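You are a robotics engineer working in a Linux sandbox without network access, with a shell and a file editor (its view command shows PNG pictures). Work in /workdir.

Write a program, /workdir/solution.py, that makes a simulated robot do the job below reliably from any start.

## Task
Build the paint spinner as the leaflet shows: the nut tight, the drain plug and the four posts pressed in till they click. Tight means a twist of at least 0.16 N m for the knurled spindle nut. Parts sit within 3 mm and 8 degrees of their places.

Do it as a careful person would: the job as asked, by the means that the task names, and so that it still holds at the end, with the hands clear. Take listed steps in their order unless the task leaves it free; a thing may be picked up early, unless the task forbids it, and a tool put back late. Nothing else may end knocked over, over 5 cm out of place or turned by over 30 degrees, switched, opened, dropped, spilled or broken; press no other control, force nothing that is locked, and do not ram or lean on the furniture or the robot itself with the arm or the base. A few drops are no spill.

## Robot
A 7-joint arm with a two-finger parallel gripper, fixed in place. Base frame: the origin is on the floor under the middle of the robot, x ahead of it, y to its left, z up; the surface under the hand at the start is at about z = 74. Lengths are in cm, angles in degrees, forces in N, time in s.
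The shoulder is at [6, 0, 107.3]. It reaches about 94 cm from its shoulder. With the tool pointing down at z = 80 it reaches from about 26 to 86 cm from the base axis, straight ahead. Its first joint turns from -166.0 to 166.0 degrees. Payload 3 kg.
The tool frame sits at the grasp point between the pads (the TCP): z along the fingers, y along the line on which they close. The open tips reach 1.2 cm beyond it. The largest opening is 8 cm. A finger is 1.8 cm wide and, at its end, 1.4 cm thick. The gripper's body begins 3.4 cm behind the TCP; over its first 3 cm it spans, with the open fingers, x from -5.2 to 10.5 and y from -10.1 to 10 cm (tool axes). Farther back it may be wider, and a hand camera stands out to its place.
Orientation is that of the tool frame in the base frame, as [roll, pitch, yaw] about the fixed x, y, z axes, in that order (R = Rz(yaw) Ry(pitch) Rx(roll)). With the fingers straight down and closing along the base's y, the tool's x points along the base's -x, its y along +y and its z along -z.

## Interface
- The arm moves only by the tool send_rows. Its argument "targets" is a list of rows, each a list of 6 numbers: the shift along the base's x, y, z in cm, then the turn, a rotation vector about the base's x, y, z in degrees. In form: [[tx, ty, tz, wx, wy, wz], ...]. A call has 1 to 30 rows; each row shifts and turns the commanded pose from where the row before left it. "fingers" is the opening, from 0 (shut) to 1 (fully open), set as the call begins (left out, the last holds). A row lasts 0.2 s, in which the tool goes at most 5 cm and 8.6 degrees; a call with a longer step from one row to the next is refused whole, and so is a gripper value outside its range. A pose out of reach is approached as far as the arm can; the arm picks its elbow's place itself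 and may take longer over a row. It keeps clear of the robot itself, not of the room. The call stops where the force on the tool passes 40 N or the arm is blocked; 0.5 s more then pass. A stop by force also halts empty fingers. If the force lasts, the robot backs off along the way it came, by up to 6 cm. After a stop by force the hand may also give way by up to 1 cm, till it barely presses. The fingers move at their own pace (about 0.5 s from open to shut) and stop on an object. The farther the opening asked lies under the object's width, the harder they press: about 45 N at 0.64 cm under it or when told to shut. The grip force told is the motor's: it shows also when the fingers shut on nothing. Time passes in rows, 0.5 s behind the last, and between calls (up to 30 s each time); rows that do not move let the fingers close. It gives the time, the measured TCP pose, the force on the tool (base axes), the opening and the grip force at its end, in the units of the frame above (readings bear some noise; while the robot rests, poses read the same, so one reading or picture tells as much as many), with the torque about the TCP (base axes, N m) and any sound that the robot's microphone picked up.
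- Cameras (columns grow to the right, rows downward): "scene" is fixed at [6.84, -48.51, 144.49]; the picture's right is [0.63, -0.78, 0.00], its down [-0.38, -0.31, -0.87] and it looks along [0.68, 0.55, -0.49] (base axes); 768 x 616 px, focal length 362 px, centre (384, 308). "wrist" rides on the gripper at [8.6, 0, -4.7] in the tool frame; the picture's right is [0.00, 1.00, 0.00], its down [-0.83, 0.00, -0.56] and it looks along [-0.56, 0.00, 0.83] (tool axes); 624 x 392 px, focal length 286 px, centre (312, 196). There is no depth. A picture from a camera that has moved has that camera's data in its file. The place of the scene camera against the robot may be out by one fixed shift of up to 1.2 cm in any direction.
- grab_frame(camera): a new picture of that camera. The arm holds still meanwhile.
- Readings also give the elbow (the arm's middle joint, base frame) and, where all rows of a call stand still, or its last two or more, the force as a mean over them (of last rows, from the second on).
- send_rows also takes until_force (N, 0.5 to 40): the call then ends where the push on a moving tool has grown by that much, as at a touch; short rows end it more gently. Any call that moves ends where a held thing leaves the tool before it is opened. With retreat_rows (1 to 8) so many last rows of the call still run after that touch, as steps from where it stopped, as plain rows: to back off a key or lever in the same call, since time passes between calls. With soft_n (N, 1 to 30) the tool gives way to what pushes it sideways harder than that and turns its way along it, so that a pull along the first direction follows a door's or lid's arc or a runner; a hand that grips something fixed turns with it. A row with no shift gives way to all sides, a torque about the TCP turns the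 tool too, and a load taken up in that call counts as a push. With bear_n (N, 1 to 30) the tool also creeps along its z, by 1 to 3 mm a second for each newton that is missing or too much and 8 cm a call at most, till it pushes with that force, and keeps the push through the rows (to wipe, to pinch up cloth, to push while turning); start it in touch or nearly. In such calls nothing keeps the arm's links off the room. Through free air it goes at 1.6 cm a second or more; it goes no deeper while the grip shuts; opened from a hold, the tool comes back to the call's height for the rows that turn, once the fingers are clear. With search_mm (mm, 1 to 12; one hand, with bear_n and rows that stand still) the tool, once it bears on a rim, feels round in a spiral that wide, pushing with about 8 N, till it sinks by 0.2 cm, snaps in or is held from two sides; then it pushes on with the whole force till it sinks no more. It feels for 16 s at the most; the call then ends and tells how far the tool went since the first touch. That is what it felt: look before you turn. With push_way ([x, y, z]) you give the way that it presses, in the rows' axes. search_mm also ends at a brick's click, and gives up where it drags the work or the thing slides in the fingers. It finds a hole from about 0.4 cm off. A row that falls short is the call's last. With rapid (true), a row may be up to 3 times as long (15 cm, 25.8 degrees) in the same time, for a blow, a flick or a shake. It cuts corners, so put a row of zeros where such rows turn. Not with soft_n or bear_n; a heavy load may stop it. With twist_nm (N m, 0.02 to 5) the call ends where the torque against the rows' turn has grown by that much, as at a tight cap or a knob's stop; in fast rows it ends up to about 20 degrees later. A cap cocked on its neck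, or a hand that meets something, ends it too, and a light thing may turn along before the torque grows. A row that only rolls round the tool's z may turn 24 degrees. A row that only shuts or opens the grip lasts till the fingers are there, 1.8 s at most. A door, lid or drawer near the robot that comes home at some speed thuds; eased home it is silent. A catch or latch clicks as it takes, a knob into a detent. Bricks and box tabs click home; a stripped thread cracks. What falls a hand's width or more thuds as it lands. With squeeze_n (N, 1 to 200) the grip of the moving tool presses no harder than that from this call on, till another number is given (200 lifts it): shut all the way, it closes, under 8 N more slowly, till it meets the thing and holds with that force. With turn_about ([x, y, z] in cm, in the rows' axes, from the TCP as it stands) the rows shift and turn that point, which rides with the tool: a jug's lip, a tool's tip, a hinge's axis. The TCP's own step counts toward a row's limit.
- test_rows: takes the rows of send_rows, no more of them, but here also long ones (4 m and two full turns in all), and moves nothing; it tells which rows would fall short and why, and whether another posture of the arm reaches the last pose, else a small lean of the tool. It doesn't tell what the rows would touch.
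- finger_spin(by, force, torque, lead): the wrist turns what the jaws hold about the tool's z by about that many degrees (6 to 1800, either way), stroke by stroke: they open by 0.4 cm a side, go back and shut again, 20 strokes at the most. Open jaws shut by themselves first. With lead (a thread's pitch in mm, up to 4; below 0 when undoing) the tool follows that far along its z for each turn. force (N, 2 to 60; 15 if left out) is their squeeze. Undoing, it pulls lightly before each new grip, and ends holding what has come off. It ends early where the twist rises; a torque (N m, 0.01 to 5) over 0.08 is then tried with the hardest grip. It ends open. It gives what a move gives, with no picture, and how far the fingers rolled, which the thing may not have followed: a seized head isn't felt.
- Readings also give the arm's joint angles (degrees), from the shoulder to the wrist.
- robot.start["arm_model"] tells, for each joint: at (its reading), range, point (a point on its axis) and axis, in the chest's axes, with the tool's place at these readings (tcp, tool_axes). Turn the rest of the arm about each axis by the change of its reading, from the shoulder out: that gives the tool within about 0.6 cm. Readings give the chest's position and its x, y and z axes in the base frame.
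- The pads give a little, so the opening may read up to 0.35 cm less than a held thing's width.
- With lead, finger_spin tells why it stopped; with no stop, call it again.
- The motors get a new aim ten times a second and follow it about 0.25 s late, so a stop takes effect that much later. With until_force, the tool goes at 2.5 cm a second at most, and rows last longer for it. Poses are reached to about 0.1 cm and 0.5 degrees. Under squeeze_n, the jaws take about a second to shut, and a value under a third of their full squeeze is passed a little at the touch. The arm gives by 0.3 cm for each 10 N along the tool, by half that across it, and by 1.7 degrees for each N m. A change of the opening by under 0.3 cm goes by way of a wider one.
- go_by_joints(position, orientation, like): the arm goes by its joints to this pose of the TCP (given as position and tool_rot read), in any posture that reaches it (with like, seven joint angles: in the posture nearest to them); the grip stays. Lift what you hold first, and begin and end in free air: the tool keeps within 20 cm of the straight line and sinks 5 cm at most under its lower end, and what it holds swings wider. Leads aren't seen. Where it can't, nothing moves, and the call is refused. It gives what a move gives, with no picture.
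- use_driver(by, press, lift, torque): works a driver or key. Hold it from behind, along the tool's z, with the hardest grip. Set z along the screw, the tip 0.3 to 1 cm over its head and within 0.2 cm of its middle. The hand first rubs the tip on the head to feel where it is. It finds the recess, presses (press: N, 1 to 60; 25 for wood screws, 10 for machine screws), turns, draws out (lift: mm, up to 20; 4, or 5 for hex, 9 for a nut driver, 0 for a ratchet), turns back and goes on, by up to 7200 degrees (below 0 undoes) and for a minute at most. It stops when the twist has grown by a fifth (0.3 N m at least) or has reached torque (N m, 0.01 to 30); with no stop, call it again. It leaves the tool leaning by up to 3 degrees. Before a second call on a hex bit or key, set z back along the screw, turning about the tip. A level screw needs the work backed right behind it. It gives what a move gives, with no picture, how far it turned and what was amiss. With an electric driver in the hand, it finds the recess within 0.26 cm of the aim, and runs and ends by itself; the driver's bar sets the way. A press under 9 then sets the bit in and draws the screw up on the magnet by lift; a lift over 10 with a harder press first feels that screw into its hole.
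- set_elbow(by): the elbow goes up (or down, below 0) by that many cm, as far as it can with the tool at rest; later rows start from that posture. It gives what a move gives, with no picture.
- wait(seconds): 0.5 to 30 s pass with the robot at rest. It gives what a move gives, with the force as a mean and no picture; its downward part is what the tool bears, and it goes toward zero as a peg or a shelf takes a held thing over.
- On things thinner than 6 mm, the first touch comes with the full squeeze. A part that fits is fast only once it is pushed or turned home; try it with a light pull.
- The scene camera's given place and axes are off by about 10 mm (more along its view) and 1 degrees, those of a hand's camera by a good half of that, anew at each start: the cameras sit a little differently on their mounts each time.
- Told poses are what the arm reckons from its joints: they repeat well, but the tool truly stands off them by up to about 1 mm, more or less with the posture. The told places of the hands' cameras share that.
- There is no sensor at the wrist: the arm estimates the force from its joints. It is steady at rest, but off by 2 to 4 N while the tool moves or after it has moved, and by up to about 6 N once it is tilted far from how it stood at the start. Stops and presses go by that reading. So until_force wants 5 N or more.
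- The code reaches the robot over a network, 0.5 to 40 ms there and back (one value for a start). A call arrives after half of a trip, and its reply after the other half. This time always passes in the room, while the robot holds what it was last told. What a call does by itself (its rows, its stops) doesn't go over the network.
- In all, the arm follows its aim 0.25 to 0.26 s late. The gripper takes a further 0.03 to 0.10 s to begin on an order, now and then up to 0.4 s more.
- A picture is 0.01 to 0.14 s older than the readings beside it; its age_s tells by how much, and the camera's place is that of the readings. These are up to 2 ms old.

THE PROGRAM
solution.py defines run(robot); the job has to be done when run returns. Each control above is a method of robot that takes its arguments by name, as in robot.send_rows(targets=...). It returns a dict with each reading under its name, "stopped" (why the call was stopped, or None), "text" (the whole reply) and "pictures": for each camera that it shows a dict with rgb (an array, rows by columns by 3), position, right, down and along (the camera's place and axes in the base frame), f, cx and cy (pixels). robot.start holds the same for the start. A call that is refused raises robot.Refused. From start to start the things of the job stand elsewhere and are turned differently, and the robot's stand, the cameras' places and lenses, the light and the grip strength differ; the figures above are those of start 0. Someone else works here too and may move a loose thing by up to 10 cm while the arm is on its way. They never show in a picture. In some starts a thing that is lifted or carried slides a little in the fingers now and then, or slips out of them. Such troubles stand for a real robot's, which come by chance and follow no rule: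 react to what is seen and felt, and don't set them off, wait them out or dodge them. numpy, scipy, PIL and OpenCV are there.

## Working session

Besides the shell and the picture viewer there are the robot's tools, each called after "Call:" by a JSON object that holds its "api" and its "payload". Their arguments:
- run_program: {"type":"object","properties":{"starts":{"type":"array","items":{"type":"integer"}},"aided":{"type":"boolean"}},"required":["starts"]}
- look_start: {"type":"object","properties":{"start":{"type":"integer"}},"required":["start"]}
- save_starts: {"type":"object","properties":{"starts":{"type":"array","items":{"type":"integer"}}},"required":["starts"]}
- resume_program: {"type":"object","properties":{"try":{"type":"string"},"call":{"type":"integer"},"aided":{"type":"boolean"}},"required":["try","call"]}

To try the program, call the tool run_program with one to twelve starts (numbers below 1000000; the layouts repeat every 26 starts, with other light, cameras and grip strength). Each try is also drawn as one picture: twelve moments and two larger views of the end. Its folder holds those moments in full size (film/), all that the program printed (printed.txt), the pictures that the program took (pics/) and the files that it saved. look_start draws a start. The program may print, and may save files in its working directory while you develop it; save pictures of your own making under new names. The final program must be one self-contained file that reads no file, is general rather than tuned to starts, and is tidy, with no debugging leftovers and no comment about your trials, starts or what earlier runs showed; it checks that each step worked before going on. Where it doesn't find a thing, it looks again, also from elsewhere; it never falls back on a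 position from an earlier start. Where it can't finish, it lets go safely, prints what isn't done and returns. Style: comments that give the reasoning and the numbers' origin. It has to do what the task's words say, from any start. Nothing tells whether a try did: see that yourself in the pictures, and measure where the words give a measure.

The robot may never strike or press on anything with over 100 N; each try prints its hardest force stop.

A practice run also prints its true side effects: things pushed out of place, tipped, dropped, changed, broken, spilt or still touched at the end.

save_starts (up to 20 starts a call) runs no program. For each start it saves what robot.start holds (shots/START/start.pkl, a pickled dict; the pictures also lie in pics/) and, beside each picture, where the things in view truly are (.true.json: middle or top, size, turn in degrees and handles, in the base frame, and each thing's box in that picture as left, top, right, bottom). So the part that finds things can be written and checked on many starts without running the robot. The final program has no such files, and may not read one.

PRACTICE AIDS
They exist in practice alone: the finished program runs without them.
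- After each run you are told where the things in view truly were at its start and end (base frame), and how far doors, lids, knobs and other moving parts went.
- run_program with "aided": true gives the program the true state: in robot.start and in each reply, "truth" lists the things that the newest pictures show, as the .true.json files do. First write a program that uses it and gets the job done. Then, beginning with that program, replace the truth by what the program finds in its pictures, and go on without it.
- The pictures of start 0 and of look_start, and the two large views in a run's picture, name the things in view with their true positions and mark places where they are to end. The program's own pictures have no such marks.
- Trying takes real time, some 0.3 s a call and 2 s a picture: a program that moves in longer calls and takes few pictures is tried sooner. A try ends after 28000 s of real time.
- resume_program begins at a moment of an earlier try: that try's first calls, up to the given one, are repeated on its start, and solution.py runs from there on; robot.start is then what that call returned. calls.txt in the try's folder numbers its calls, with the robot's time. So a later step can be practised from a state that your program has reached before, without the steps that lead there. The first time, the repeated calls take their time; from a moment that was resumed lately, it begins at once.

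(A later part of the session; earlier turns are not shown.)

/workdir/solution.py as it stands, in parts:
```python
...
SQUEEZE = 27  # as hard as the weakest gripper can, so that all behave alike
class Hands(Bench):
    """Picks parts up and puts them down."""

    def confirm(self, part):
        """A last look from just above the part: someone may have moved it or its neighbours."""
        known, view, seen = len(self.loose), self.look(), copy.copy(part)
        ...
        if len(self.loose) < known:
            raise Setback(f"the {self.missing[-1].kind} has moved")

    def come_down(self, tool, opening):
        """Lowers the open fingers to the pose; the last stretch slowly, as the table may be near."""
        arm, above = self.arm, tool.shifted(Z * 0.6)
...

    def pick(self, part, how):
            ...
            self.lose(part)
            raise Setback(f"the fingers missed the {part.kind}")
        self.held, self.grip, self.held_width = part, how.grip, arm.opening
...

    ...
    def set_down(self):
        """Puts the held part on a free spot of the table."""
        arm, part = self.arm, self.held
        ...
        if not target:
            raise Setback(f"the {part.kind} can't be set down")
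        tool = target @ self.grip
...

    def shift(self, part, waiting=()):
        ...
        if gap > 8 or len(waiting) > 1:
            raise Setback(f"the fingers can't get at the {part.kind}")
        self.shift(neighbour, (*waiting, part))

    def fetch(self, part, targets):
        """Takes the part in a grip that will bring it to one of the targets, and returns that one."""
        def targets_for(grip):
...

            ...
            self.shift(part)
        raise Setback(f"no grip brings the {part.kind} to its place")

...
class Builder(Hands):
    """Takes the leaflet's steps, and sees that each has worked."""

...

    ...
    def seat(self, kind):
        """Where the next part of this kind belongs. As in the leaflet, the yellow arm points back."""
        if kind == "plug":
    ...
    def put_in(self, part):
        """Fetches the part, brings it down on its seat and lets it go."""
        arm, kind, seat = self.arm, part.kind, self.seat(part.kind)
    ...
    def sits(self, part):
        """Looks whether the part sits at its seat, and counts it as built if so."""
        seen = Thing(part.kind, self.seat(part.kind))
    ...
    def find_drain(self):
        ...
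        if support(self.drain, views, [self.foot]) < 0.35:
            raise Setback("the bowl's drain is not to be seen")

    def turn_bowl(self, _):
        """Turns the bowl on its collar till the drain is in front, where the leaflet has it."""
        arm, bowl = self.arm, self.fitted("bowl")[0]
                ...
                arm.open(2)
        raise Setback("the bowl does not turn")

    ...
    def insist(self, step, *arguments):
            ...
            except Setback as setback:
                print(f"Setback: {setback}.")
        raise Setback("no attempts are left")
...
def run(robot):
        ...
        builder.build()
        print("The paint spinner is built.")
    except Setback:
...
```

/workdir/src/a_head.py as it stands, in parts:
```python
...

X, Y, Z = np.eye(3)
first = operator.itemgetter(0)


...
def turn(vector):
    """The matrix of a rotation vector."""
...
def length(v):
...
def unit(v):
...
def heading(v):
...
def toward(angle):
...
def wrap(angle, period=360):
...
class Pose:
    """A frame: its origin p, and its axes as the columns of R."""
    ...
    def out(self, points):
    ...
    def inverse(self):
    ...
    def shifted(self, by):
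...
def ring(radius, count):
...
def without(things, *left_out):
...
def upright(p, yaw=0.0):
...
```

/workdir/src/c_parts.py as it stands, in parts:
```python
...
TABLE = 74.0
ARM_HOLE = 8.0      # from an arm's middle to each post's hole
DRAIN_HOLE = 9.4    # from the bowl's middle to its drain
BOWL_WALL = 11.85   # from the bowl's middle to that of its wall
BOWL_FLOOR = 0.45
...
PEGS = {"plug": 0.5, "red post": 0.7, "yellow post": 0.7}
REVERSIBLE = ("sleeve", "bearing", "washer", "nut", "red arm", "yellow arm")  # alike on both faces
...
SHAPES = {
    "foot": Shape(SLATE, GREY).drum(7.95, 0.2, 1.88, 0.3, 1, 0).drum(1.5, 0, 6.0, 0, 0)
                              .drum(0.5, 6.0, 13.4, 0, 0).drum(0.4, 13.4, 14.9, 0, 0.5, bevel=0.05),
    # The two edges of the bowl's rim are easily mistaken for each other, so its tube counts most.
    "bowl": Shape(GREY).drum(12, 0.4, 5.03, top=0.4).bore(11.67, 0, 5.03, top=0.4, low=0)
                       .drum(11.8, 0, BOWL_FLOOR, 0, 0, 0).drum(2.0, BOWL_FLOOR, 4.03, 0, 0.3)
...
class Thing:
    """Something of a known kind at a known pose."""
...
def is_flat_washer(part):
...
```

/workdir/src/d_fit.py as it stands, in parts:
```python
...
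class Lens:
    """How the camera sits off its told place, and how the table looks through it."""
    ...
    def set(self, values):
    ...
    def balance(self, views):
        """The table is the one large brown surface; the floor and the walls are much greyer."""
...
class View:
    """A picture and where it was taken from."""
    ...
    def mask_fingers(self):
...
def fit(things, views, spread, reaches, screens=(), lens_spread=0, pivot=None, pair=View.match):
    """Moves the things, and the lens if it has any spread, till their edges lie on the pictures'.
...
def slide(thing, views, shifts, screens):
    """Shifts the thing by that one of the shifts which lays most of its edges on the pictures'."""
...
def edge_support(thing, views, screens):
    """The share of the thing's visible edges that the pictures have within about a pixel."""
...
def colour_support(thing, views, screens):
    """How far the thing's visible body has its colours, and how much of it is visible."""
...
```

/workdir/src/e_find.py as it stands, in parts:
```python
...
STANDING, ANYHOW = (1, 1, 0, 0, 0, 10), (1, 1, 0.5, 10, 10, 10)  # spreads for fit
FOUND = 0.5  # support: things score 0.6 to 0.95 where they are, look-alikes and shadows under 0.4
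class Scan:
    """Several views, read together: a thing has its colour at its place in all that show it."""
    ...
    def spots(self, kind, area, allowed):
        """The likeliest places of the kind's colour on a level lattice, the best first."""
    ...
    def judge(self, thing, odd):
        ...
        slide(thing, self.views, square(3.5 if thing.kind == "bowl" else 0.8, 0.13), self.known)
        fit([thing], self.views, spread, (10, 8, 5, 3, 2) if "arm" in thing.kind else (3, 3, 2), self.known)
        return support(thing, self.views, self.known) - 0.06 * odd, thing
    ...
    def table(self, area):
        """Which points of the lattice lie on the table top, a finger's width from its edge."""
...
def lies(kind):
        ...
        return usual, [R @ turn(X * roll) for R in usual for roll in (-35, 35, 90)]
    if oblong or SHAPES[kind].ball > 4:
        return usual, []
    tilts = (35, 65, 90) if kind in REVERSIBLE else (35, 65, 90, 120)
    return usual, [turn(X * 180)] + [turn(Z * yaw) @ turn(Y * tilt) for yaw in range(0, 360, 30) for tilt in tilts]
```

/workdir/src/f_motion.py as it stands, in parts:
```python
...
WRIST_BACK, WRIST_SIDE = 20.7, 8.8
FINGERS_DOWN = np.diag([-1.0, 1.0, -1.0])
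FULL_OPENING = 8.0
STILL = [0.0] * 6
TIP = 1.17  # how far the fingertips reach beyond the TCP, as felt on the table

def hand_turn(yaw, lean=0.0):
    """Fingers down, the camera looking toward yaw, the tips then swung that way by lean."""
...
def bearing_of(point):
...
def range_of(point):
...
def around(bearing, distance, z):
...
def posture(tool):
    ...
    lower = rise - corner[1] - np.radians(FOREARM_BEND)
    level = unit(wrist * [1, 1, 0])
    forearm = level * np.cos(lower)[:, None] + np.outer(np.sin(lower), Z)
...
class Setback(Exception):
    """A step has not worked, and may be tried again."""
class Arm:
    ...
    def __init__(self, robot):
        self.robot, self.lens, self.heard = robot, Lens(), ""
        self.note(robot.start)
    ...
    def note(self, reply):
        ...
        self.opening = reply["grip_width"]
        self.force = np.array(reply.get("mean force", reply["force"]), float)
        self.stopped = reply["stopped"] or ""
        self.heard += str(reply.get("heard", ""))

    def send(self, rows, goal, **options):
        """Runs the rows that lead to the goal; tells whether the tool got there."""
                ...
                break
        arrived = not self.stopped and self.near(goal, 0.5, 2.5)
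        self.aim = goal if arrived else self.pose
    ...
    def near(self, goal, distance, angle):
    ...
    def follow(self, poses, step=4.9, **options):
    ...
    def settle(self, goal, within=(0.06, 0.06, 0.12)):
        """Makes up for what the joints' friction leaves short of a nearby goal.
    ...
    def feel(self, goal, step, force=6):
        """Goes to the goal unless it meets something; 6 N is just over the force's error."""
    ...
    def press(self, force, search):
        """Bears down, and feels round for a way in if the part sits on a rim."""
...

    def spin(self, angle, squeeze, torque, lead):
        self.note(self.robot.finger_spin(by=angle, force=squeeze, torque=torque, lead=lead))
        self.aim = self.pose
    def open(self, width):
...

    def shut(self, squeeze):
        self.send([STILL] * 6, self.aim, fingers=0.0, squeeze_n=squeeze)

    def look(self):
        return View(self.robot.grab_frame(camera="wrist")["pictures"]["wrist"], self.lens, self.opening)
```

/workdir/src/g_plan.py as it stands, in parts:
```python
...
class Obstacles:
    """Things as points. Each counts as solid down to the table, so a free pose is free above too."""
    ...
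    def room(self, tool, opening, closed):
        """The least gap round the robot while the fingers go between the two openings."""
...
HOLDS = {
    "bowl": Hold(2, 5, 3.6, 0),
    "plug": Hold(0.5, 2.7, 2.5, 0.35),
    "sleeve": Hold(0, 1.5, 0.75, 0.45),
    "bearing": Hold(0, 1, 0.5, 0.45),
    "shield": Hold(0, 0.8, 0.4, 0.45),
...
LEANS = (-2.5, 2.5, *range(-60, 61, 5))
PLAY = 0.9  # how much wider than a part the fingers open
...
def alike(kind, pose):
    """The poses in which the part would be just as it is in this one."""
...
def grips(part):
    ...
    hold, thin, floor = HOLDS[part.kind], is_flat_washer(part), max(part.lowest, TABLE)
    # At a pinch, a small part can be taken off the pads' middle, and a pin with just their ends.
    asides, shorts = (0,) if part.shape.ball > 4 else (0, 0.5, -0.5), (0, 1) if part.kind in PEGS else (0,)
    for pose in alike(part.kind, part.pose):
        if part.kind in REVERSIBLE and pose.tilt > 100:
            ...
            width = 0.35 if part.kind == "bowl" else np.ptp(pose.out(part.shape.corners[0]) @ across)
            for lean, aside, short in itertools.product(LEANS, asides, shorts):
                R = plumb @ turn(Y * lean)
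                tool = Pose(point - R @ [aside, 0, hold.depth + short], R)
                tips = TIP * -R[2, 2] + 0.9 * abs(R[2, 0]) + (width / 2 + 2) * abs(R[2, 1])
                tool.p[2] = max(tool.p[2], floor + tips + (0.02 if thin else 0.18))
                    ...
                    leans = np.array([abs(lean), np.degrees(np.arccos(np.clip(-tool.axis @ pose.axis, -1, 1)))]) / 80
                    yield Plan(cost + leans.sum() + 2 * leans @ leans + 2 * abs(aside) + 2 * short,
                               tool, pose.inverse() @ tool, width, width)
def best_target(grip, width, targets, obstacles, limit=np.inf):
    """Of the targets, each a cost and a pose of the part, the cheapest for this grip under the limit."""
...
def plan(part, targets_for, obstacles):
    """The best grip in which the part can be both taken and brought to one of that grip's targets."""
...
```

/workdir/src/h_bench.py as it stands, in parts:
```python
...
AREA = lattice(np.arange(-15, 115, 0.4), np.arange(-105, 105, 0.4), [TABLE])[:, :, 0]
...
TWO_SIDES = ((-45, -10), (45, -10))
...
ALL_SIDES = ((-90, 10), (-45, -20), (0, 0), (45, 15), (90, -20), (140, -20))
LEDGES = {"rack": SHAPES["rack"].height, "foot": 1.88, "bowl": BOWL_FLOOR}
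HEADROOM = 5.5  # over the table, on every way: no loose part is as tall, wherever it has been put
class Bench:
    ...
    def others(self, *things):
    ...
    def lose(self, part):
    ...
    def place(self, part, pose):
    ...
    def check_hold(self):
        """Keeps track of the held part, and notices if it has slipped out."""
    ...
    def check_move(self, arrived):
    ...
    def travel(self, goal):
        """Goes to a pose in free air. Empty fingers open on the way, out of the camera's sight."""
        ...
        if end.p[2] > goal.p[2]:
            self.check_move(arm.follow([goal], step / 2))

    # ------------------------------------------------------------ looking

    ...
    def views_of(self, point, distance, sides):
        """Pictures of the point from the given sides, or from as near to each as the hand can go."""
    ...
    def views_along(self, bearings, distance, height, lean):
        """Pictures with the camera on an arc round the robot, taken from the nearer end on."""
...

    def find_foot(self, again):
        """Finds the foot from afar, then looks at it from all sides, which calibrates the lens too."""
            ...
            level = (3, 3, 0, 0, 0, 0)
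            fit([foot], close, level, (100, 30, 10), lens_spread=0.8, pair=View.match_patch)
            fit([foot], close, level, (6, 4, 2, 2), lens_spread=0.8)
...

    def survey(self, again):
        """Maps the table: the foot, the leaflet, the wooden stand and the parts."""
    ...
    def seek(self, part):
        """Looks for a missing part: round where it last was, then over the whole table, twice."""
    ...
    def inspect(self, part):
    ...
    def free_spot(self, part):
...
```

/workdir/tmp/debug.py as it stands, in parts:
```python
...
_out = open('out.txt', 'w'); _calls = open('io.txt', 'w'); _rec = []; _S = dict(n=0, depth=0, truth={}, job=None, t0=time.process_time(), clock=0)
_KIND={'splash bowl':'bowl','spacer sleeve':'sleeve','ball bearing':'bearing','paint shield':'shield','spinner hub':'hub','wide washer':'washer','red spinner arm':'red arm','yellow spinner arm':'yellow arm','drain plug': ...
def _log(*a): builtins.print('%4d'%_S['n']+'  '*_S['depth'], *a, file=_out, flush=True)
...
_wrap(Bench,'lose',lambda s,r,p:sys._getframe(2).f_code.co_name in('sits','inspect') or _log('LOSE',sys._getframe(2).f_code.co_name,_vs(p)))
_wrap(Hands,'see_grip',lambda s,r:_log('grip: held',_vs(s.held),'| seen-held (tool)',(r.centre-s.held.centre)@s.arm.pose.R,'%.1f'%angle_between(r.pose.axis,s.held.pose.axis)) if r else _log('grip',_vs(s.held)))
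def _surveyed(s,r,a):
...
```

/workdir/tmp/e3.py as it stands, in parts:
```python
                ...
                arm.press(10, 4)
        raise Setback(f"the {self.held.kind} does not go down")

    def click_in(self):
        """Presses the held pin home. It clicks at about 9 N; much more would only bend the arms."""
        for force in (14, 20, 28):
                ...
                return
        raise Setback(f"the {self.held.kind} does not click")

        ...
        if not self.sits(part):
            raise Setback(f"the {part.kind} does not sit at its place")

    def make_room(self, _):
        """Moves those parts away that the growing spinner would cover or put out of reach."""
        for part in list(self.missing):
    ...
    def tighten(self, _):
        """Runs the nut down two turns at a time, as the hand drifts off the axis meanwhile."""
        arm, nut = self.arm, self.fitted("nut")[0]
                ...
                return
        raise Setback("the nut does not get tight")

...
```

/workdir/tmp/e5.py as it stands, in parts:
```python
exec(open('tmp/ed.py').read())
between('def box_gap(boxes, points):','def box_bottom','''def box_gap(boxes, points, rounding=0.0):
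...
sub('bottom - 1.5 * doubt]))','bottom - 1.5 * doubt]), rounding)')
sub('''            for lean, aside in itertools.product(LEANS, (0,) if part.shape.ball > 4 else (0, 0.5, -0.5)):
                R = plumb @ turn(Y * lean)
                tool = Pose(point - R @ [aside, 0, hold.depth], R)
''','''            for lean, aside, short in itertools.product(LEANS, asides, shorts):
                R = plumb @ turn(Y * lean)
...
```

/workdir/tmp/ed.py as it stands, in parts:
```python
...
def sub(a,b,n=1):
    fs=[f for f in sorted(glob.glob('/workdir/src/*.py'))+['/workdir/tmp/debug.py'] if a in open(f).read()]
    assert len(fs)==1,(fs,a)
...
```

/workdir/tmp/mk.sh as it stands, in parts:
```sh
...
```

```bash
cd /workdir && cat > tmp/e6.py <<'EOF'
exec(open('tmp/ed.py').read())
# back to the smaller set of grips
sub('''            for lean, aside, short in itertools.product(LEANS, asides, shorts):
                R = plumb @ turn(Y * lean)
                tool = Pose(point - R @ [aside, 0, hold.depth + short], R)
''','''            for lean, aside in itertools.product(LEANS, (0,) if part.shape.ball > 4 else (0, 0.5, -0.5)):
                R = plumb @ turn(Y * lean)
                tool = Pose(point - R @ [aside, 0, hold.depth], R)
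''')
between('    # At a pinch, a small part','    for pose in alike(part.kind, part.pose):','')
sub(' + 2 * short,',',')
sub('self.near(goal, 0.5, 2.5)','self.near(goal, 0.8, 2.5)')
between('    def shut(self, squeeze):','    def look(self):','''    def shut(self):
        """Softly at first, so that a part lines itself up with the pads."""
        for squeeze in (6, SQUEEZE):
            self.send([STILL] * 6, self.aim, fingers=0.0, squeeze_n=squeeze)

''')
sub('''TIP = 1.17 ''','''SQUEEZE = 27  # ample for the heaviest part, and within any gripper's strength
TIP = 1.17 ''')
sub('''    def spin(self, angle, squeeze, torque, lead):
        self.note(self.robot.finger_spin(by=angle, force=squeeze,''','''    def spin(self, angle, torque, lead):
        self.note(self.robot.finger_spin(by=angle, force=SQUEEZE,''')
sub('''            self.check_move(arm.follow([goal], step / 2))
''','''            self.check_move(arm.follow([goal], step / 2))
        arm.settle(goal, 0.17)
''')
between('    def find_foot(self, again):','    def survey','''    def measure_foot(self, foot, lens_spread=0):
        """Looks at the foot from all sides, and fits it first by its colour, then by its edges."""
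        views, level = self.views_of(foot.pose.p + Z * 9, 22, ALL_SIDES), (3, 3, 0, 0, 0, 0)
        fit([foot], views, level, (100, 30, 10), lens_spread=lens_spread, pair=View.match_patch)
        fit([foot], views, level, (6, 4, 2, 2), self.others(), lens_spread)
        return views

    def find_foot(self, again):
        """Finds the foot from afar. Measuring it tells how the camera sits on its mount, too."""
        lens = self.arm.lens
        lens.set(np.zeros(6))
        wide = self.views_along(np.linspace(-60, 90, 6 + again), 27 + 3 * again, 33, 0)
        lens.balance(wide)
        coarse = AREA[::3, ::3]
        for spot in Scan(wide, []).spots("foot", coarse, range_of(coarse) < 95)[:1 + again]:
            foot = Thing("foot", Pose(spot))
            close = self.measure_foot(foot, LENS_SPREAD)
            for view in wide + close:
                view.mask_fingers()
            if support(foot, close, []) > FOUND:
                return foot, wide + close
            lens.set(np.zeros(6))
        raise Setback("the foot is not to be seen")

''')
sub('lens_spread=0.8','lens_spread=LENS_SPREAD',0)
sub('''LEDGES = ''','''LENS_SPREAD = 0.8  # about how far the camera may be off on its mount, in cm and in degrees
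LEDGES = ''')
sub('''    if oblong or SHAPES[kind].ball > 4:
        return usual, []
    tilts = (35, 65, 90) if kind in REVERSIBLE else (35, 65, 90, 120)
''','''    if oblong:
        return usual, []
    tilts = (10, 25) if kind == "bowl" else (35, 65, 90) if kind in REVERSIBLE else (35, 65, 90, 120)
''')
sub('''(10, 8, 5, 3, 2) if "arm" in thing.kind else (3, 3, 2)''','''(10, 8, 5, 3, 2) if spread is ANYHOW and thing.shape.ball > 4 else (3, 3, 2)''')
EOF
python tmp/e6.py; cat > src/i_job.py <<'EOF'
# ---------------------------------------------------------------- handling parts

class Hands(Bench):
    """Picks parts up and puts them down."""

    def confirm(self, part):
        """A last look from just above the part: someone may have moved it or its neighbours."""
        known, view, seen, screens = len(self.loose), self.look(), copy.copy(part), self.others(part)
        if colour_support(part, [view], screens)[1] > 0.6:
            fit([seen], [view], STANDING, (5, 3, 2), screens)
            if length(seen.centre - part.centre) > 0.3 or support(seen, [view], screens) < GLIMPSED:
                self.lose(part)
        if len(self.loose) < known:
            raise Setback(f"the {self.missing[-1].kind} has moved")

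    def come_down(self, tool, opening):
        """Lowers the open fingers to the pose; the last stretch slowly, as the table may be near."""
        arm = self.arm
        arm.open(opening)
        self.check_move(arm.feel(tool.shifted(Z * 0.6), 0.5))
        arm.feel(tool, 0.12)
        self.check_move(arm.near(tool, 0.4, 2.5))

    def pick(self, part, how):
        arm = self.arm
        self.travel(how.tool.shifted(Z * 7))
        self.confirm(part)
        if is_flat_washer(part):
            # It is thinner than the arm is exact: feel for the table, and stay just off it.
            self.come_down(how.tool.shifted(Z * 0.2), how.opening)
            arm.feel(how.tool.shifted(-Z * 0.5), 0.04, 5)
            arm.settle(Pose([*how.tool.p[:2], arm.pose.p[2] + 0.05], how.tool.R), (0.1, 0.1, 0.035))
        else:
            self.come_down(how.tool, how.opening)
            arm.settle(how.tool)
        arm.shut()
        if not max(how.width - 0.5, 0.1) < arm.opening < how.width + 0.4:
            arm.open(how.opening)
            self.lose(part)
            raise Setback(f"the fingers missed the {part.kind}")
        self.held, self.grip, self.held_width = part, how.grip, arm.opening
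        self.check_move(arm.feel(arm.aim.shifted(Z * 2), 0.3, 15))

    def release(self):
        self.arm.open(self.held_width + PLAY)
        self.held = None

    def set_down(self):
        """Puts the held part on a free spot of the table."""
        arm, part = self.arm, self.held
        target = best_target(self.grip, self.held_width, self.put_aside(part)(self.grip), self.obstacles())[1]
        if not target:
            raise Setback(f"the {part.kind} can't be set down")
        tool = target @ self.grip
        self.travel(tool.shifted(Z * 6))
        if arm.feel(tool.shifted(Z), 0.4):
            arm.feel(tool.shifted(-Z * 0.05), 0.08)
        self.check_hold()
        self.release()
        self.inspect(part)

    def put_aside(self, part):
        """Gives, for a grip, the targets on a free spot of the table."""
        return functools.partial(resting, part.kind, self.free_spot(part))

    def shift(self, part, waiting=()):
        """Moves a part to where it is easy to take, or else whatever loose part is in its way."""
        how = plan(part, self.put_aside(part), self.obstacles(part))
        if how.tool:
            self.pick(part, how)
            return self.set_down()
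        gaps = [(Obstacles([other], self.arm.lens).gap(part.shape, part.pose), other)
                for other in without(self.loose, part, *waiting)]
        gap, neighbour = min(gaps, key=first, default=(np.inf, None))
        if gap > 8 or len(waiting) > 1:
            raise Setback(f"the fingers can't get at the {part.kind}")
        self.shift(neighbour, (*waiting, part))

    def fetch(self, part, targets):
        """Takes the part in a grip that will bring it to one of the targets, and returns that one."""
        def targets_for(grip):
            return targets if abs(grip.R[2, 1]) < 0.05 else []

        for _ in range(4):
            how = plan(part, targets_for, self.obstacles(part))
            if how.tool:
                target = best_target(how.grip, how.width, targets, self.obstacles(part))[1]
                self.pick(part, how)
                return target
            self.shift(part)
        raise Setback(f"no grip brings the {part.kind} to its place")

    def see_bowl_in_hand(self):
        """Held by its rim, the bowl swings by a few degrees, which moves its middle by half a cm."""
        view, bowl, tool = self.look(), self.held, self.arm.pose
        self.check_hold()
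        seen = copy.copy(bowl)
        fit([seen], [view], (0.3, 0.05, 0.3, 2, 5, 4), (20, 12, 8, 5, 3, 2), pivot=tool)
        if edge_support(seen, [view], []) > FOUND:
            self.grip = bowl.pose.shifted((seen.pose.p - bowl.pose.p) * LEVEL).inverse() @ tool

    def move_foot(self, spot):
        """Lifts the bare foot by its spindle, just clear of the table, and sets it down at the spot."""
        arm, foot = self.arm, self.foot
        way = spot - foot.pose.p
        if length(way) > 1:
            tool = Pose(foot.pose.p + Z * (SPINDLE_TOP - 2.5), hand_turn(bearing_of(spot)))
            self.travel(tool.shifted(Z * 6))
            self.come_down(tool, 3)
            arm.shut()
            arm.follow([tool.shifted(Z), tool.shifted(Z + way), tool.shifted(way)], 0.25, until_force=30)
            arm.open(3)
            foot.pose = foot.pose.shifted((arm.pose.p - tool.p) * LEVEL)
            self.measure_foot(foot)
            if length(spot - foot.pose.p) > 1:
                raise Setback("the foot has not come along")

    def bring_out(self, part):
        """Shifts a part. If the spindle keeps the hand from it, the foot has to step aside first."""
        targets_for, surroundings = self.put_aside(part), self.obstacles(self.foot)

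        def cost(way):
            foot = Thing("foot", self.foot.pose.shifted(way))
            return length(way) / 10 + plan(part, targets_for, Obstacles(self.fixtures + [foot], self.arm.lens)).cost

        def is_open(way):
            poses = [self.foot.pose.shifted(way * share) for share in (0.5, 1)]
            return range_of(poses[1].p) < 76 and all(surroundings.gap(self.foot.shape, pose) > 1 for pose in poses)

        if cost(0 * Z) == np.inf:
            ways = [0 * Z, *filter(is_open, [*ring(4, 6), *ring(8, 10)])]
            self.move_foot(self.foot.pose.p + min(ways, key=cost))
        self.shift(part)


# ---------------------------------------------------------------- building

# Heights over the table of a part's underside: as it is left on the spindle, and on the last
# ledge that it can catch on. The nut is left where the thread begins.
Seat = collections.namedtuple("Seat", "height ledge")
SPINDLE_TOP, SHOULDER_TOP, HUB_TOP, COLLAR_TOP = SHAPES["foot"].height, 13.4, 13.13, 6.0
SEATS = {
    "bowl": Seat(2.0, COLLAR_TOP),
    "sleeve": Seat(6.2, SHOULDER_TOP),
    "bearing": Seat(7.7, SHOULDER_TOP),
    "shield": Seat(8.7, SHOULDER_TOP),
    "hub": Seat(10.0, SHOULDER_TOP),
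    "red arm": Seat(11.6, HUB_TOP),
    "yellow arm": Seat(12.4, HUB_TOP),
    "washer": Seat(13.2, SPINDLE_TOP - 0.6),  # held so lightly that it tips that far on the top
    "nut": Seat(14.3, SPINDLE_TOP),
}
NUT_HOME = 13.5   # the tight nut's underside, on the washer
PITCH = 1.25      # mm, an M8 thread's
TIGHT = 0.16      # N m, as the task says
ORDER = ("bowl", "plug", "sleeve", "bearing", "shield", "hub", "red arm", "yellow arm", "washer", "nut",
         "red post", "red post", "yellow post", "yellow post")
# Where to try when a part catches: a sunflower's spiral, as dense as the nut's play of 0.1 cm needs.
ASIDES = [toward(137.5 * k) * 0.09 * np.sqrt(k + 1) for k in range(1, 28)]
ATTEMPTS = 8


class Builder(Hands):
    """Takes the leaflet's steps, and sees that each has worked."""

    def __init__(self, robot):
        super().__init__(robot)
        self.drain, self.nut_is_tight = None, False

    def fitted(self, kind):
        return [thing for thing in self.built if thing.kind == kind]

    def seat(self, kind):
        """Where the next part of this kind belongs. As in the leaflet, the yellow arm points back."""
        if kind == "plug":
            return Pose(self.drain.pose.p + Z * (BOWL_FLOOR - PEGS[kind]))
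        if kind in PEGS:
            arm = self.fitted(kind.replace("post", "arm"))[0]
            holes = [arm.pose.out([x, 0, arm.shape.height - PEGS[kind]]) for x in (-ARM_HOLE, ARM_HOLE)]
            # The hole that is farther back comes first, so that the hand needn't reach over a post.
            holes.sort(key=lambda hole: -hole @ toward(self.back + 45))
            return Pose(holes[len(self.fitted(kind))])
        yaw = self.back
        if kind == "red arm":
            yaw += 90 + wrap(self.fitted("hub")[0].pose.yaw - self.back, 90)
        elif kind == "yellow arm":
            yaw = self.fitted("red arm")[0].pose.yaw + 90
        return upright(self.foot.pose.p + Z * SEATS[kind].height, yaw)

    def lower(self, tool, slack):
        """Lowers the held part to the tool pose, or to within the slack of it, feeling for the way on."""
        arm, goal = self.arm, tool
        for aside in ASIDES:
            arm.feel(goal, 0.2)
            self.check_hold()
            height = arm.pose.p[2] - goal.p[2]
            if height < slack:
                return
            goal = tool.shifted(aside * (2 if self.held.kind == "bowl" else 1))
            lifted = goal.shifted(Z * (height + 0.3))
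            if arm.feel(lifted, 0.2):
                arm.settle(lifted, 0.1)
        raise Setback(f"the {self.held.kind} does not go down")

    def click_in(self):
        """Presses the held pin home. It clicks at about 9 N; much more would only bend the arms."""
        for force in (14, 20):
            self.arm.press(force, 4)
            if self.arm.clicked:
                return
        raise Setback(f"the {self.held.kind} does not click")

    def put_in(self, part):
        """Fetches the part, brings it down on its seat and lets it go."""
        arm, kind, seat = self.arm, part.kind, self.seat(part.kind)
        mouth = seat.p[2] + PEGS[kind] if kind in PEGS else TABLE + SPINDLE_TOP
        # The spindle's end stops the palm, so a ring can only be started on it and slides the rest.
        started = seat.p[2] if kind in PEGS or kind == "bowl" else max(mouth - 2.2, seat.p[2])
        target = self.fetch(part, [(0, pose) for pose in alike(kind, Pose([*seat.p[:2], started], seat.R))])
        underside = target.p[2] - Thing(kind, target).lowest  # not 0 for a part that goes on upside down

        def tool_at(z):
            return Pose([*seat.p[:2], z + underside], target.R) @ self.grip

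        self.travel(tool_at(mouth + 2))
        if kind == "bowl":
            self.see_bowl_in_hand()
        if arm.feel(tool_at(mouth + 0.6), 0.3):
            arm.settle(tool_at(mouth + 0.6))
        self.check_hold()
        if kind in PEGS:
            self.click_in()
        else:
            obstacles = self.obstacles()
            depth = next((z for z in np.arange(seat.p[2], started, 0.1)
                          if obstacles.room(tool_at(z), self.held_width + PLAY, self.held_width) > 0.25), started)
            self.lower(tool_at(depth), TABLE + SEATS[kind].ledge - 0.3 - depth)
        self.release()

    def follow_spinner(self, views):
        """Lays what is built on the pictures anew: the foot may have been nudged, and the arms turn."""
        stack = [copy.copy(thing) for thing in self.built if thing.kind not in (*PEGS, "bowl")]
        fit(stack, views, (0.3, 0.3, 0, 0, 0, 3), (8, 5, 3, 2), stack + self.fitted("bowl"), pivot=self.foot.pose)
        nudge = stack[0].pose.p - self.foot.pose.p
        if length(nudge) > 0.17:  # two pictures tell it to about 0.1 cm
            for thing in self.built:
                thing.pose = thing.pose.shifted(nudge)
        arms = self.fitted("red arm") + self.fitted("yellow arm")
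        fit(arms, views, (0.1, 0.1, 0, 0, 0, 10), (20, 10, 5, 3, 2), self.others())

    def sits(self, part):
        """Looks whether the part sits at its seat, and counts it as built if so."""
        kind, seat = part.kind, self.seat(part.kind)
        self.place(part, seat)
        views, screens = self.views_of(part.centre, 17 + part.shape.ball, TWO_SIDES), self.others(part)
        if kind not in PEGS:
            slide(part, views, np.outer(np.arange(-0.2, SPINDLE_TOP - SEATS[kind].height + 0.2, 0.05), Z), screens)
        fit([part], views, (0.3, 0.3, 0.2, 0, 0, 10), (5, 3, 2), screens)
        # A post hardly shows against its arm, but the click has told that it is home.
        clicked = kind in PEGS and self.arm.clicked
        if not clicked and support(part, views, screens) < GLIMPSED:
            self.lose(part)
            return False
        # A part that has caught is 0.6 cm too high at the least; pictures tell heights to half that.
        seated = clicked if kind in PEGS else part.pose.p[2] < seat.p[2] + 0.35
        if kind != "bowl":
            part.pose = Pose(seat.p if seated else [*seat.p[:2], part.pose.p[2]], part.pose.R)
        if seated:
            self.loose.remove(part)
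            self.built.append(part)
            self.arm.clicked = False
            self.follow_spinner(views)
        return seated

    def mount(self, part, again):
        if again and len(self.built) == 1:
            self.measure_foot(self.foot)
        elif again and part.kind == "plug" and not self.arm.clicked:
            self.find_drain()
        elif again:
            self.follow_spinner(self.views_of(self.foot.pose.p + Z * 12, 22, TWO_SIDES))
        if again and length((part.centre - self.foot.pose.p) * LEVEL) < 11 and self.sits(part):
            return
        if part in self.missing:
            self.seek(part)
        if again or part.pose.tilt > 3:
            self.inspect(part)
        self.put_in(part)
        if not self.sits(part):
            raise Setback(f"the {part.kind} does not sit at its place")

    def make_room(self, home, again):
        """Moves those parts away that the growing spinner would cover or put out of reach."""
        if again:
            self.measure_foot(self.foot)
        for part in list(self.missing):
            if part in self.missing:
                self.seek(part)
        bowl, red, yellow = (Thing(kind, upright(home + Z * SEATS[kind].height, self.back + yaw))
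                             for kind, yaw in (("bowl", 0), ("red arm", 90), ("yellow arm", 0)))
        posts = [Thing("red post", Pose(arm.pose.out(X * x))) for arm in (red, yellow) for x in (-ARM_HOLE, ARM_HOLE)]
        now, soon, last = (Obstacles([*self.fixtures, Thing("foot", Pose(home)), *more], self.arm.lens)
                           for more in ([], [bowl], [bowl, red, yellow, *posts]))

        def is_crowded(part):
            then = last if ORDER.index(part.kind) > ORDER.index("red arm") else soon
            harder = plan(part, self.put_aside(part), then).cost - 2
            return harder > 0 and harder >= plan(part, self.put_aside(part), now).cost

        for part in sorted(self.loose, key=lambda part: range_of(part.centre)):
            for _ in range(3):
                if part.kind == "bowl" or part not in self.loose or not is_crowded(part):
                    break
                self.bring_out(part)
        self.move_foot(home)

    def find_drain(self):
        bowl = self.fitted("bowl")[0]
        views = self.views_of(bowl.centre, 24, ((-70, -25), (0, -25), (70, -25)))
        self.drain = Thing("drain", Pose([*bowl.pose.p[:2], TABLE + SEATS["bowl"].height]))
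        slide(self.drain, views, np.vstack([ring(DRAIN_HOLE + off, 500) for off in (-0.12, 0, 0.12)]), [])
        fit([self.drain], views, STANDING, (4, 3, 2), self.others())
        if support(self.drain, views, [self.foot]) < GLIMPSED:
            raise Setback("the bowl's drain is not to be seen")

    def turn_bowl(self, _):
        """Turns the bowl on its collar till the drain is in front, where the leaflet has it."""
        arm, middle = self.arm, self.seat("bowl").p
        for _ in range(4):
            self.find_drain()
            amiss = wrap(self.back + 180 - heading(self.drain.pose.p - middle))
            if abs(amiss) < 5:
                return
            strokes = int(abs(amiss) / 120) + 1
            angles = bearing_of(middle) + 180 + np.linspace(-0.5, 0.5, 25) * amiss / strokes
            way = [Pose(middle + toward(a) * BOWL_WALL + Z * HOLDS["bowl"].point, hand_turn(a - 90)) for a in angles]
            for _ in range(strokes):
                self.travel(way[0].shifted(Z * 5))
                self.come_down(way[0], 2)
                arm.shut()
                arm.follow(way[1:], until_force=15)
                arm.open(2)
        raise Setback("the bowl does not turn")

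    def twist(self):
        """Turns the nut a little. Returns the twist that it bore: what the wrist loses on letting go.

        That reading is noisy, so it counts no higher than the wrist's springing back bears out.
        """
        arm = self.arm
        arm.shut()
        arm.follow([Pose(arm.aim.p, turn(-Z * angle) @ arm.aim.R) for angle in (2, 4, 6)])
        torque, yaw = arm.reply["torque"][2], arm.pose.yaw
        arm.open(arm.opening + PLAY)
        print("NOTE twist %.2f %.1f" % (torque - arm.reply["torque"][2], wrap(yaw - arm.pose.yaw)))
        return min(torque - arm.reply["torque"][2], wrap(yaw - arm.pose.yaw) / WRIST_GIVE)

    def tighten(self, _):
        """Runs the nut down two turns at a time, as the hand drifts off the axis meanwhile."""
        arm, nut, home = self.arm, self.fitted("nut")[0], self.foot.pose.p + Z * NUT_HOME
        # At this height the pads cover the nut over its whole run, and keep off the washer.
        tool = Pose(home + Z * 1.65, hand_turn(bearing_of(home) + 45))
        self.travel(tool.shifted(Z * 4))
        for turns in range(2, 13, 2):
            self.come_down(tool, 2 * nut.shape.radius + 1.5 * PLAY)
            arm.settle(tool)
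            arm.spin(720, 1.5 * TIGHT, PITCH)
            # The pads slide before the thread could strip, and often before the full twist is on.
            if (arm.stopped or turns > 6) and max(self.twist() for _ in range(5)) > 1.25 * TIGHT:
                break
        else:
            raise Setback("the nut does not get tight")
        nut.pose = Pose(home)
        views, seen = self.views_of(nut.centre, 20, TWO_SIDES), copy.copy(nut)
        self.follow_spinner(views)
        slide(seen, views, np.outer(np.arange(-0.2, 1.2, 0.05), Z), self.others(nut))
        print("NOTE nut", seen.pose.p - home)
        if seen.pose.p[2] > home[2] + 0.4:
            raise Setback("the nut is tight without being down on the washer")
        self.nut_is_tight = True

    def insist(self, step, *arguments):
        """Takes a step, and after a setback frees the hand and takes it again. Tells whether it worked."""
        for again in range(ATTEMPTS):
            try:
                if self.held:
                    self.set_down()
                step(*arguments, again)
                return True
            except (Setback, self.arm.robot.Refused) as setback:
                print(f"Setback: {setback}.")
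        return False

    def build(self):
        """Goes through the leaflet till the end, or till a step can't be taken."""
        if not self.insist(self.survey):
            return
        self.insist(self.make_room, self.foot.pose.p)
        for kind in ORDER:
            part = next(part for part in self.loose + self.missing if part.kind == kind)
            sequel = {"bowl": self.turn_bowl, "nut": self.tighten}.get(kind)
            if not self.insist(self.mount, part) or sequel and not self.insist(sequel):
                return

    def withdraw(self, _):
        bearing = bearing_of(self.arm.aim.p)
        self.travel(Pose(around(bearing, 45, TABLE + 28), hand_turn(bearing)))

    def undone(self):
        parts = [f"{kind} not in place" for kind in ORDER[len(self.built[1:]):]]
        return parts + ["nut not tight"] * (not self.nut_is_tight)


def run(robot):
    builder = Builder(robot)
    builder.build()
    builder.insist(builder.withdraw)
    undone = builder.undone()
    print(f"Not done: {', '.join(undone)}." if undone else "The paint spinner is built.")
EOF
cat > tmp/e7.py <<'EOF'
exec(open('tmp/ed.py').read())
sub('''X, Y, Z = np.eye(3)
''','''X, Y, Z = np.eye(3)
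LEVEL = X + Y  # as a factor, it takes the height out of a vector
''')
sub('unit(wrist * [1, 1, 0])','unit(wrist * LEVEL)')
sub('self.robot, self.lens, self.heard = robot, Lens(), ""','self.robot, self.lens, self.clicked = robot, Lens(), False')
sub('''        self.heard += str(reply.get("heard", ""))''','''        self.clicked |= "snap" in str(reply.get("heard", ""))''')
sub('''        self.force = np.array(reply.get("mean force", reply["force"]), float)
''','')
sub('''FINGERS_DOWN = np''','''WRIST_GIVE = 1.7  # degrees for each N m
FINGERS_DOWN = np''')
s=open('tmp/debug.py').read()
i=s.index("_wrap(Hands,'see_grip'"); j=s.index('\n',i)
s=s[:i]+'''def _peek(cls,name):
    f=getattr(cls,name)
    def g(self,*a):
        if _S['truth']:
            self.arm.look()
            if self.held.kind in _S['last']: _log('grip: held',_vs(self.held))
        return f(self,*a)
    setattr(cls,name,g)
_peek(Builder,'lower'); _peek(Builder,'click_in'); _wrap(Hands,'move_foot',lambda s,r,p:_log('foot now',_vs(s.foot)))
def _sat(s,r,p): _log('sits' if r else '!!! SITS NOT',_vs(p),'| foot',s.foot.pose.p[:2],*[_vs(t).split('err')[-1] for t in s.built if 'arm' in t.kind and 'post' in p.kind])
_wrap(Builder,'sits',_sat)'''+s[j:]
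open('tmp/debug.py','w').write(s)
EOF
python tmp/e7.py; sh tmp/mk.sh
```

```text
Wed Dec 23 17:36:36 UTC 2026
```

```bash
cd /workdir && ls -d runs/02* && wc -l src/*.py solution.py && grep -n "GLIMPSED\|^FOUND\|WRIST_GIVE\|^SQUEEZE\|^LEVEL\|\.heard\|\.shut(" src/*.py tmp/debug.py | cut -c1-170; cat > tmp/names.py <<'EOF'
# lists names that are used but never defined, and top-level names / methods that are never used
import ast,builtins,sys
t=ast.parse(open(sys.argv[1]).read()); D=set(dir(builtins)); U=set(); A=set(); top=set()
for n in ast.walk(t):
    if isinstance(n,ast.Name): (U if isinstance(n.ctx,ast.Load) else D).add(n.id)
    elif isinstance(n,(ast.FunctionDef,ast.ClassDef)): D.add(n.name); top.add(n.name)
    elif isinstance(n,ast.arg): D.add(n.arg)
    elif isinstance(n,ast.alias): D.add((n.asname or n.name).split('.')[0]); top.add((n.asname or n.name).split('.')[0])
    elif isinstance(n,ast.ExceptHandler) and n.name: D.add(n.name)
    elif isinstance(n,ast.Attribute): A.add(n.attr)
for n in t.body:
    if isinstance(n,ast.Assign): top|={x.id for y in n.targets for x in ast.walk(y) if isinstance(x,ast.Name)}
print('undefined:',sorted(U-D),'unused:',sorted(x for x in top-U-A if not x.startswith('__') and x!='run'))
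EOF
cat src/*.py > tmp/clean.py; python tmp/names.py tmp/clean.py
```

```text
runs/020_start0
runs/020_start1
runs/020_start3
runs/020_start4
runs/020_start5
runs/020_start6
runs/020_start7
runs/020_start8
runs/021_start3
   123 src/a_head.py
   164 src/b_shape.py
    77 src/c_parts.py
   257 src/d_fit.py
   131 src/e_find.py
   190 src/f_motion.py
   202 src/g_plan.py
   227 src/h_bench.py
   419 src/i_job.py
  1882 solution.py
  3672 total
src/a_head.py:25:LEVEL = X + Y  # as a factor, it takes the height out of a vector
src/e_find.py:4:FOUND = 0.5  # support: things score 0.6 to 0.95 where they are, look-alikes and shadows under 0.4
src/f_motion.py:7:WRIST_GIVE = 1.7  # degrees for each N m
src/f_motion.py:11:SQUEEZE = 27  # ample for the heaviest part, and within any gripper's strength
src/i_job.py:11:            if length(seen.centre - part.centre) > 0.3 or support(seen, [view], screens) < GLIMPSED:
src/i_job.py:36:        arm.shut()
src/i_job.py:110:            arm.shut()
src/i_job.py:261:        if not clicked and support(part, views, screens) < GLIMPSED:
src/i_job.py:323:        if support(self.drain, views, [self.foot]) < GLIMPSED:
src/i_job.py:340:                arm.shut()
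src/i_job.py:351:        arm.shut()
src/i_job.py:356:        return min(torque - arm.reply["torque"][2], wrap(yaw - arm.pose.yaw) / WRIST_GIVE)
undefined: ['GLIMPSED'] unused: []
```

```bash
cd /workdir && cat > tmp/e8.py <<'EOF'
exec(open('tmp/ed.py').read())
sub('''look-alikes and shadows under 0.4
''','''look-alikes and shadows under 0.4
GLIMPSED = 0.35  # will do for a thing at the very place where it is expected
''')
EOF
python tmp/e8.py; cat > tmp/mk.sh <<'EOF'
cd /workdir; cat src/*.py > tmp/clean.py; python tmp/names.py tmp/clean.py; cat src/*.py tmp/debug.py > solution.py; python -c "import solution"; rm -rf __pycache__; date
EOF
sh tmp/mk.sh
```

```text
undefined: [] unused: []
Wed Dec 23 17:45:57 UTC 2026
```

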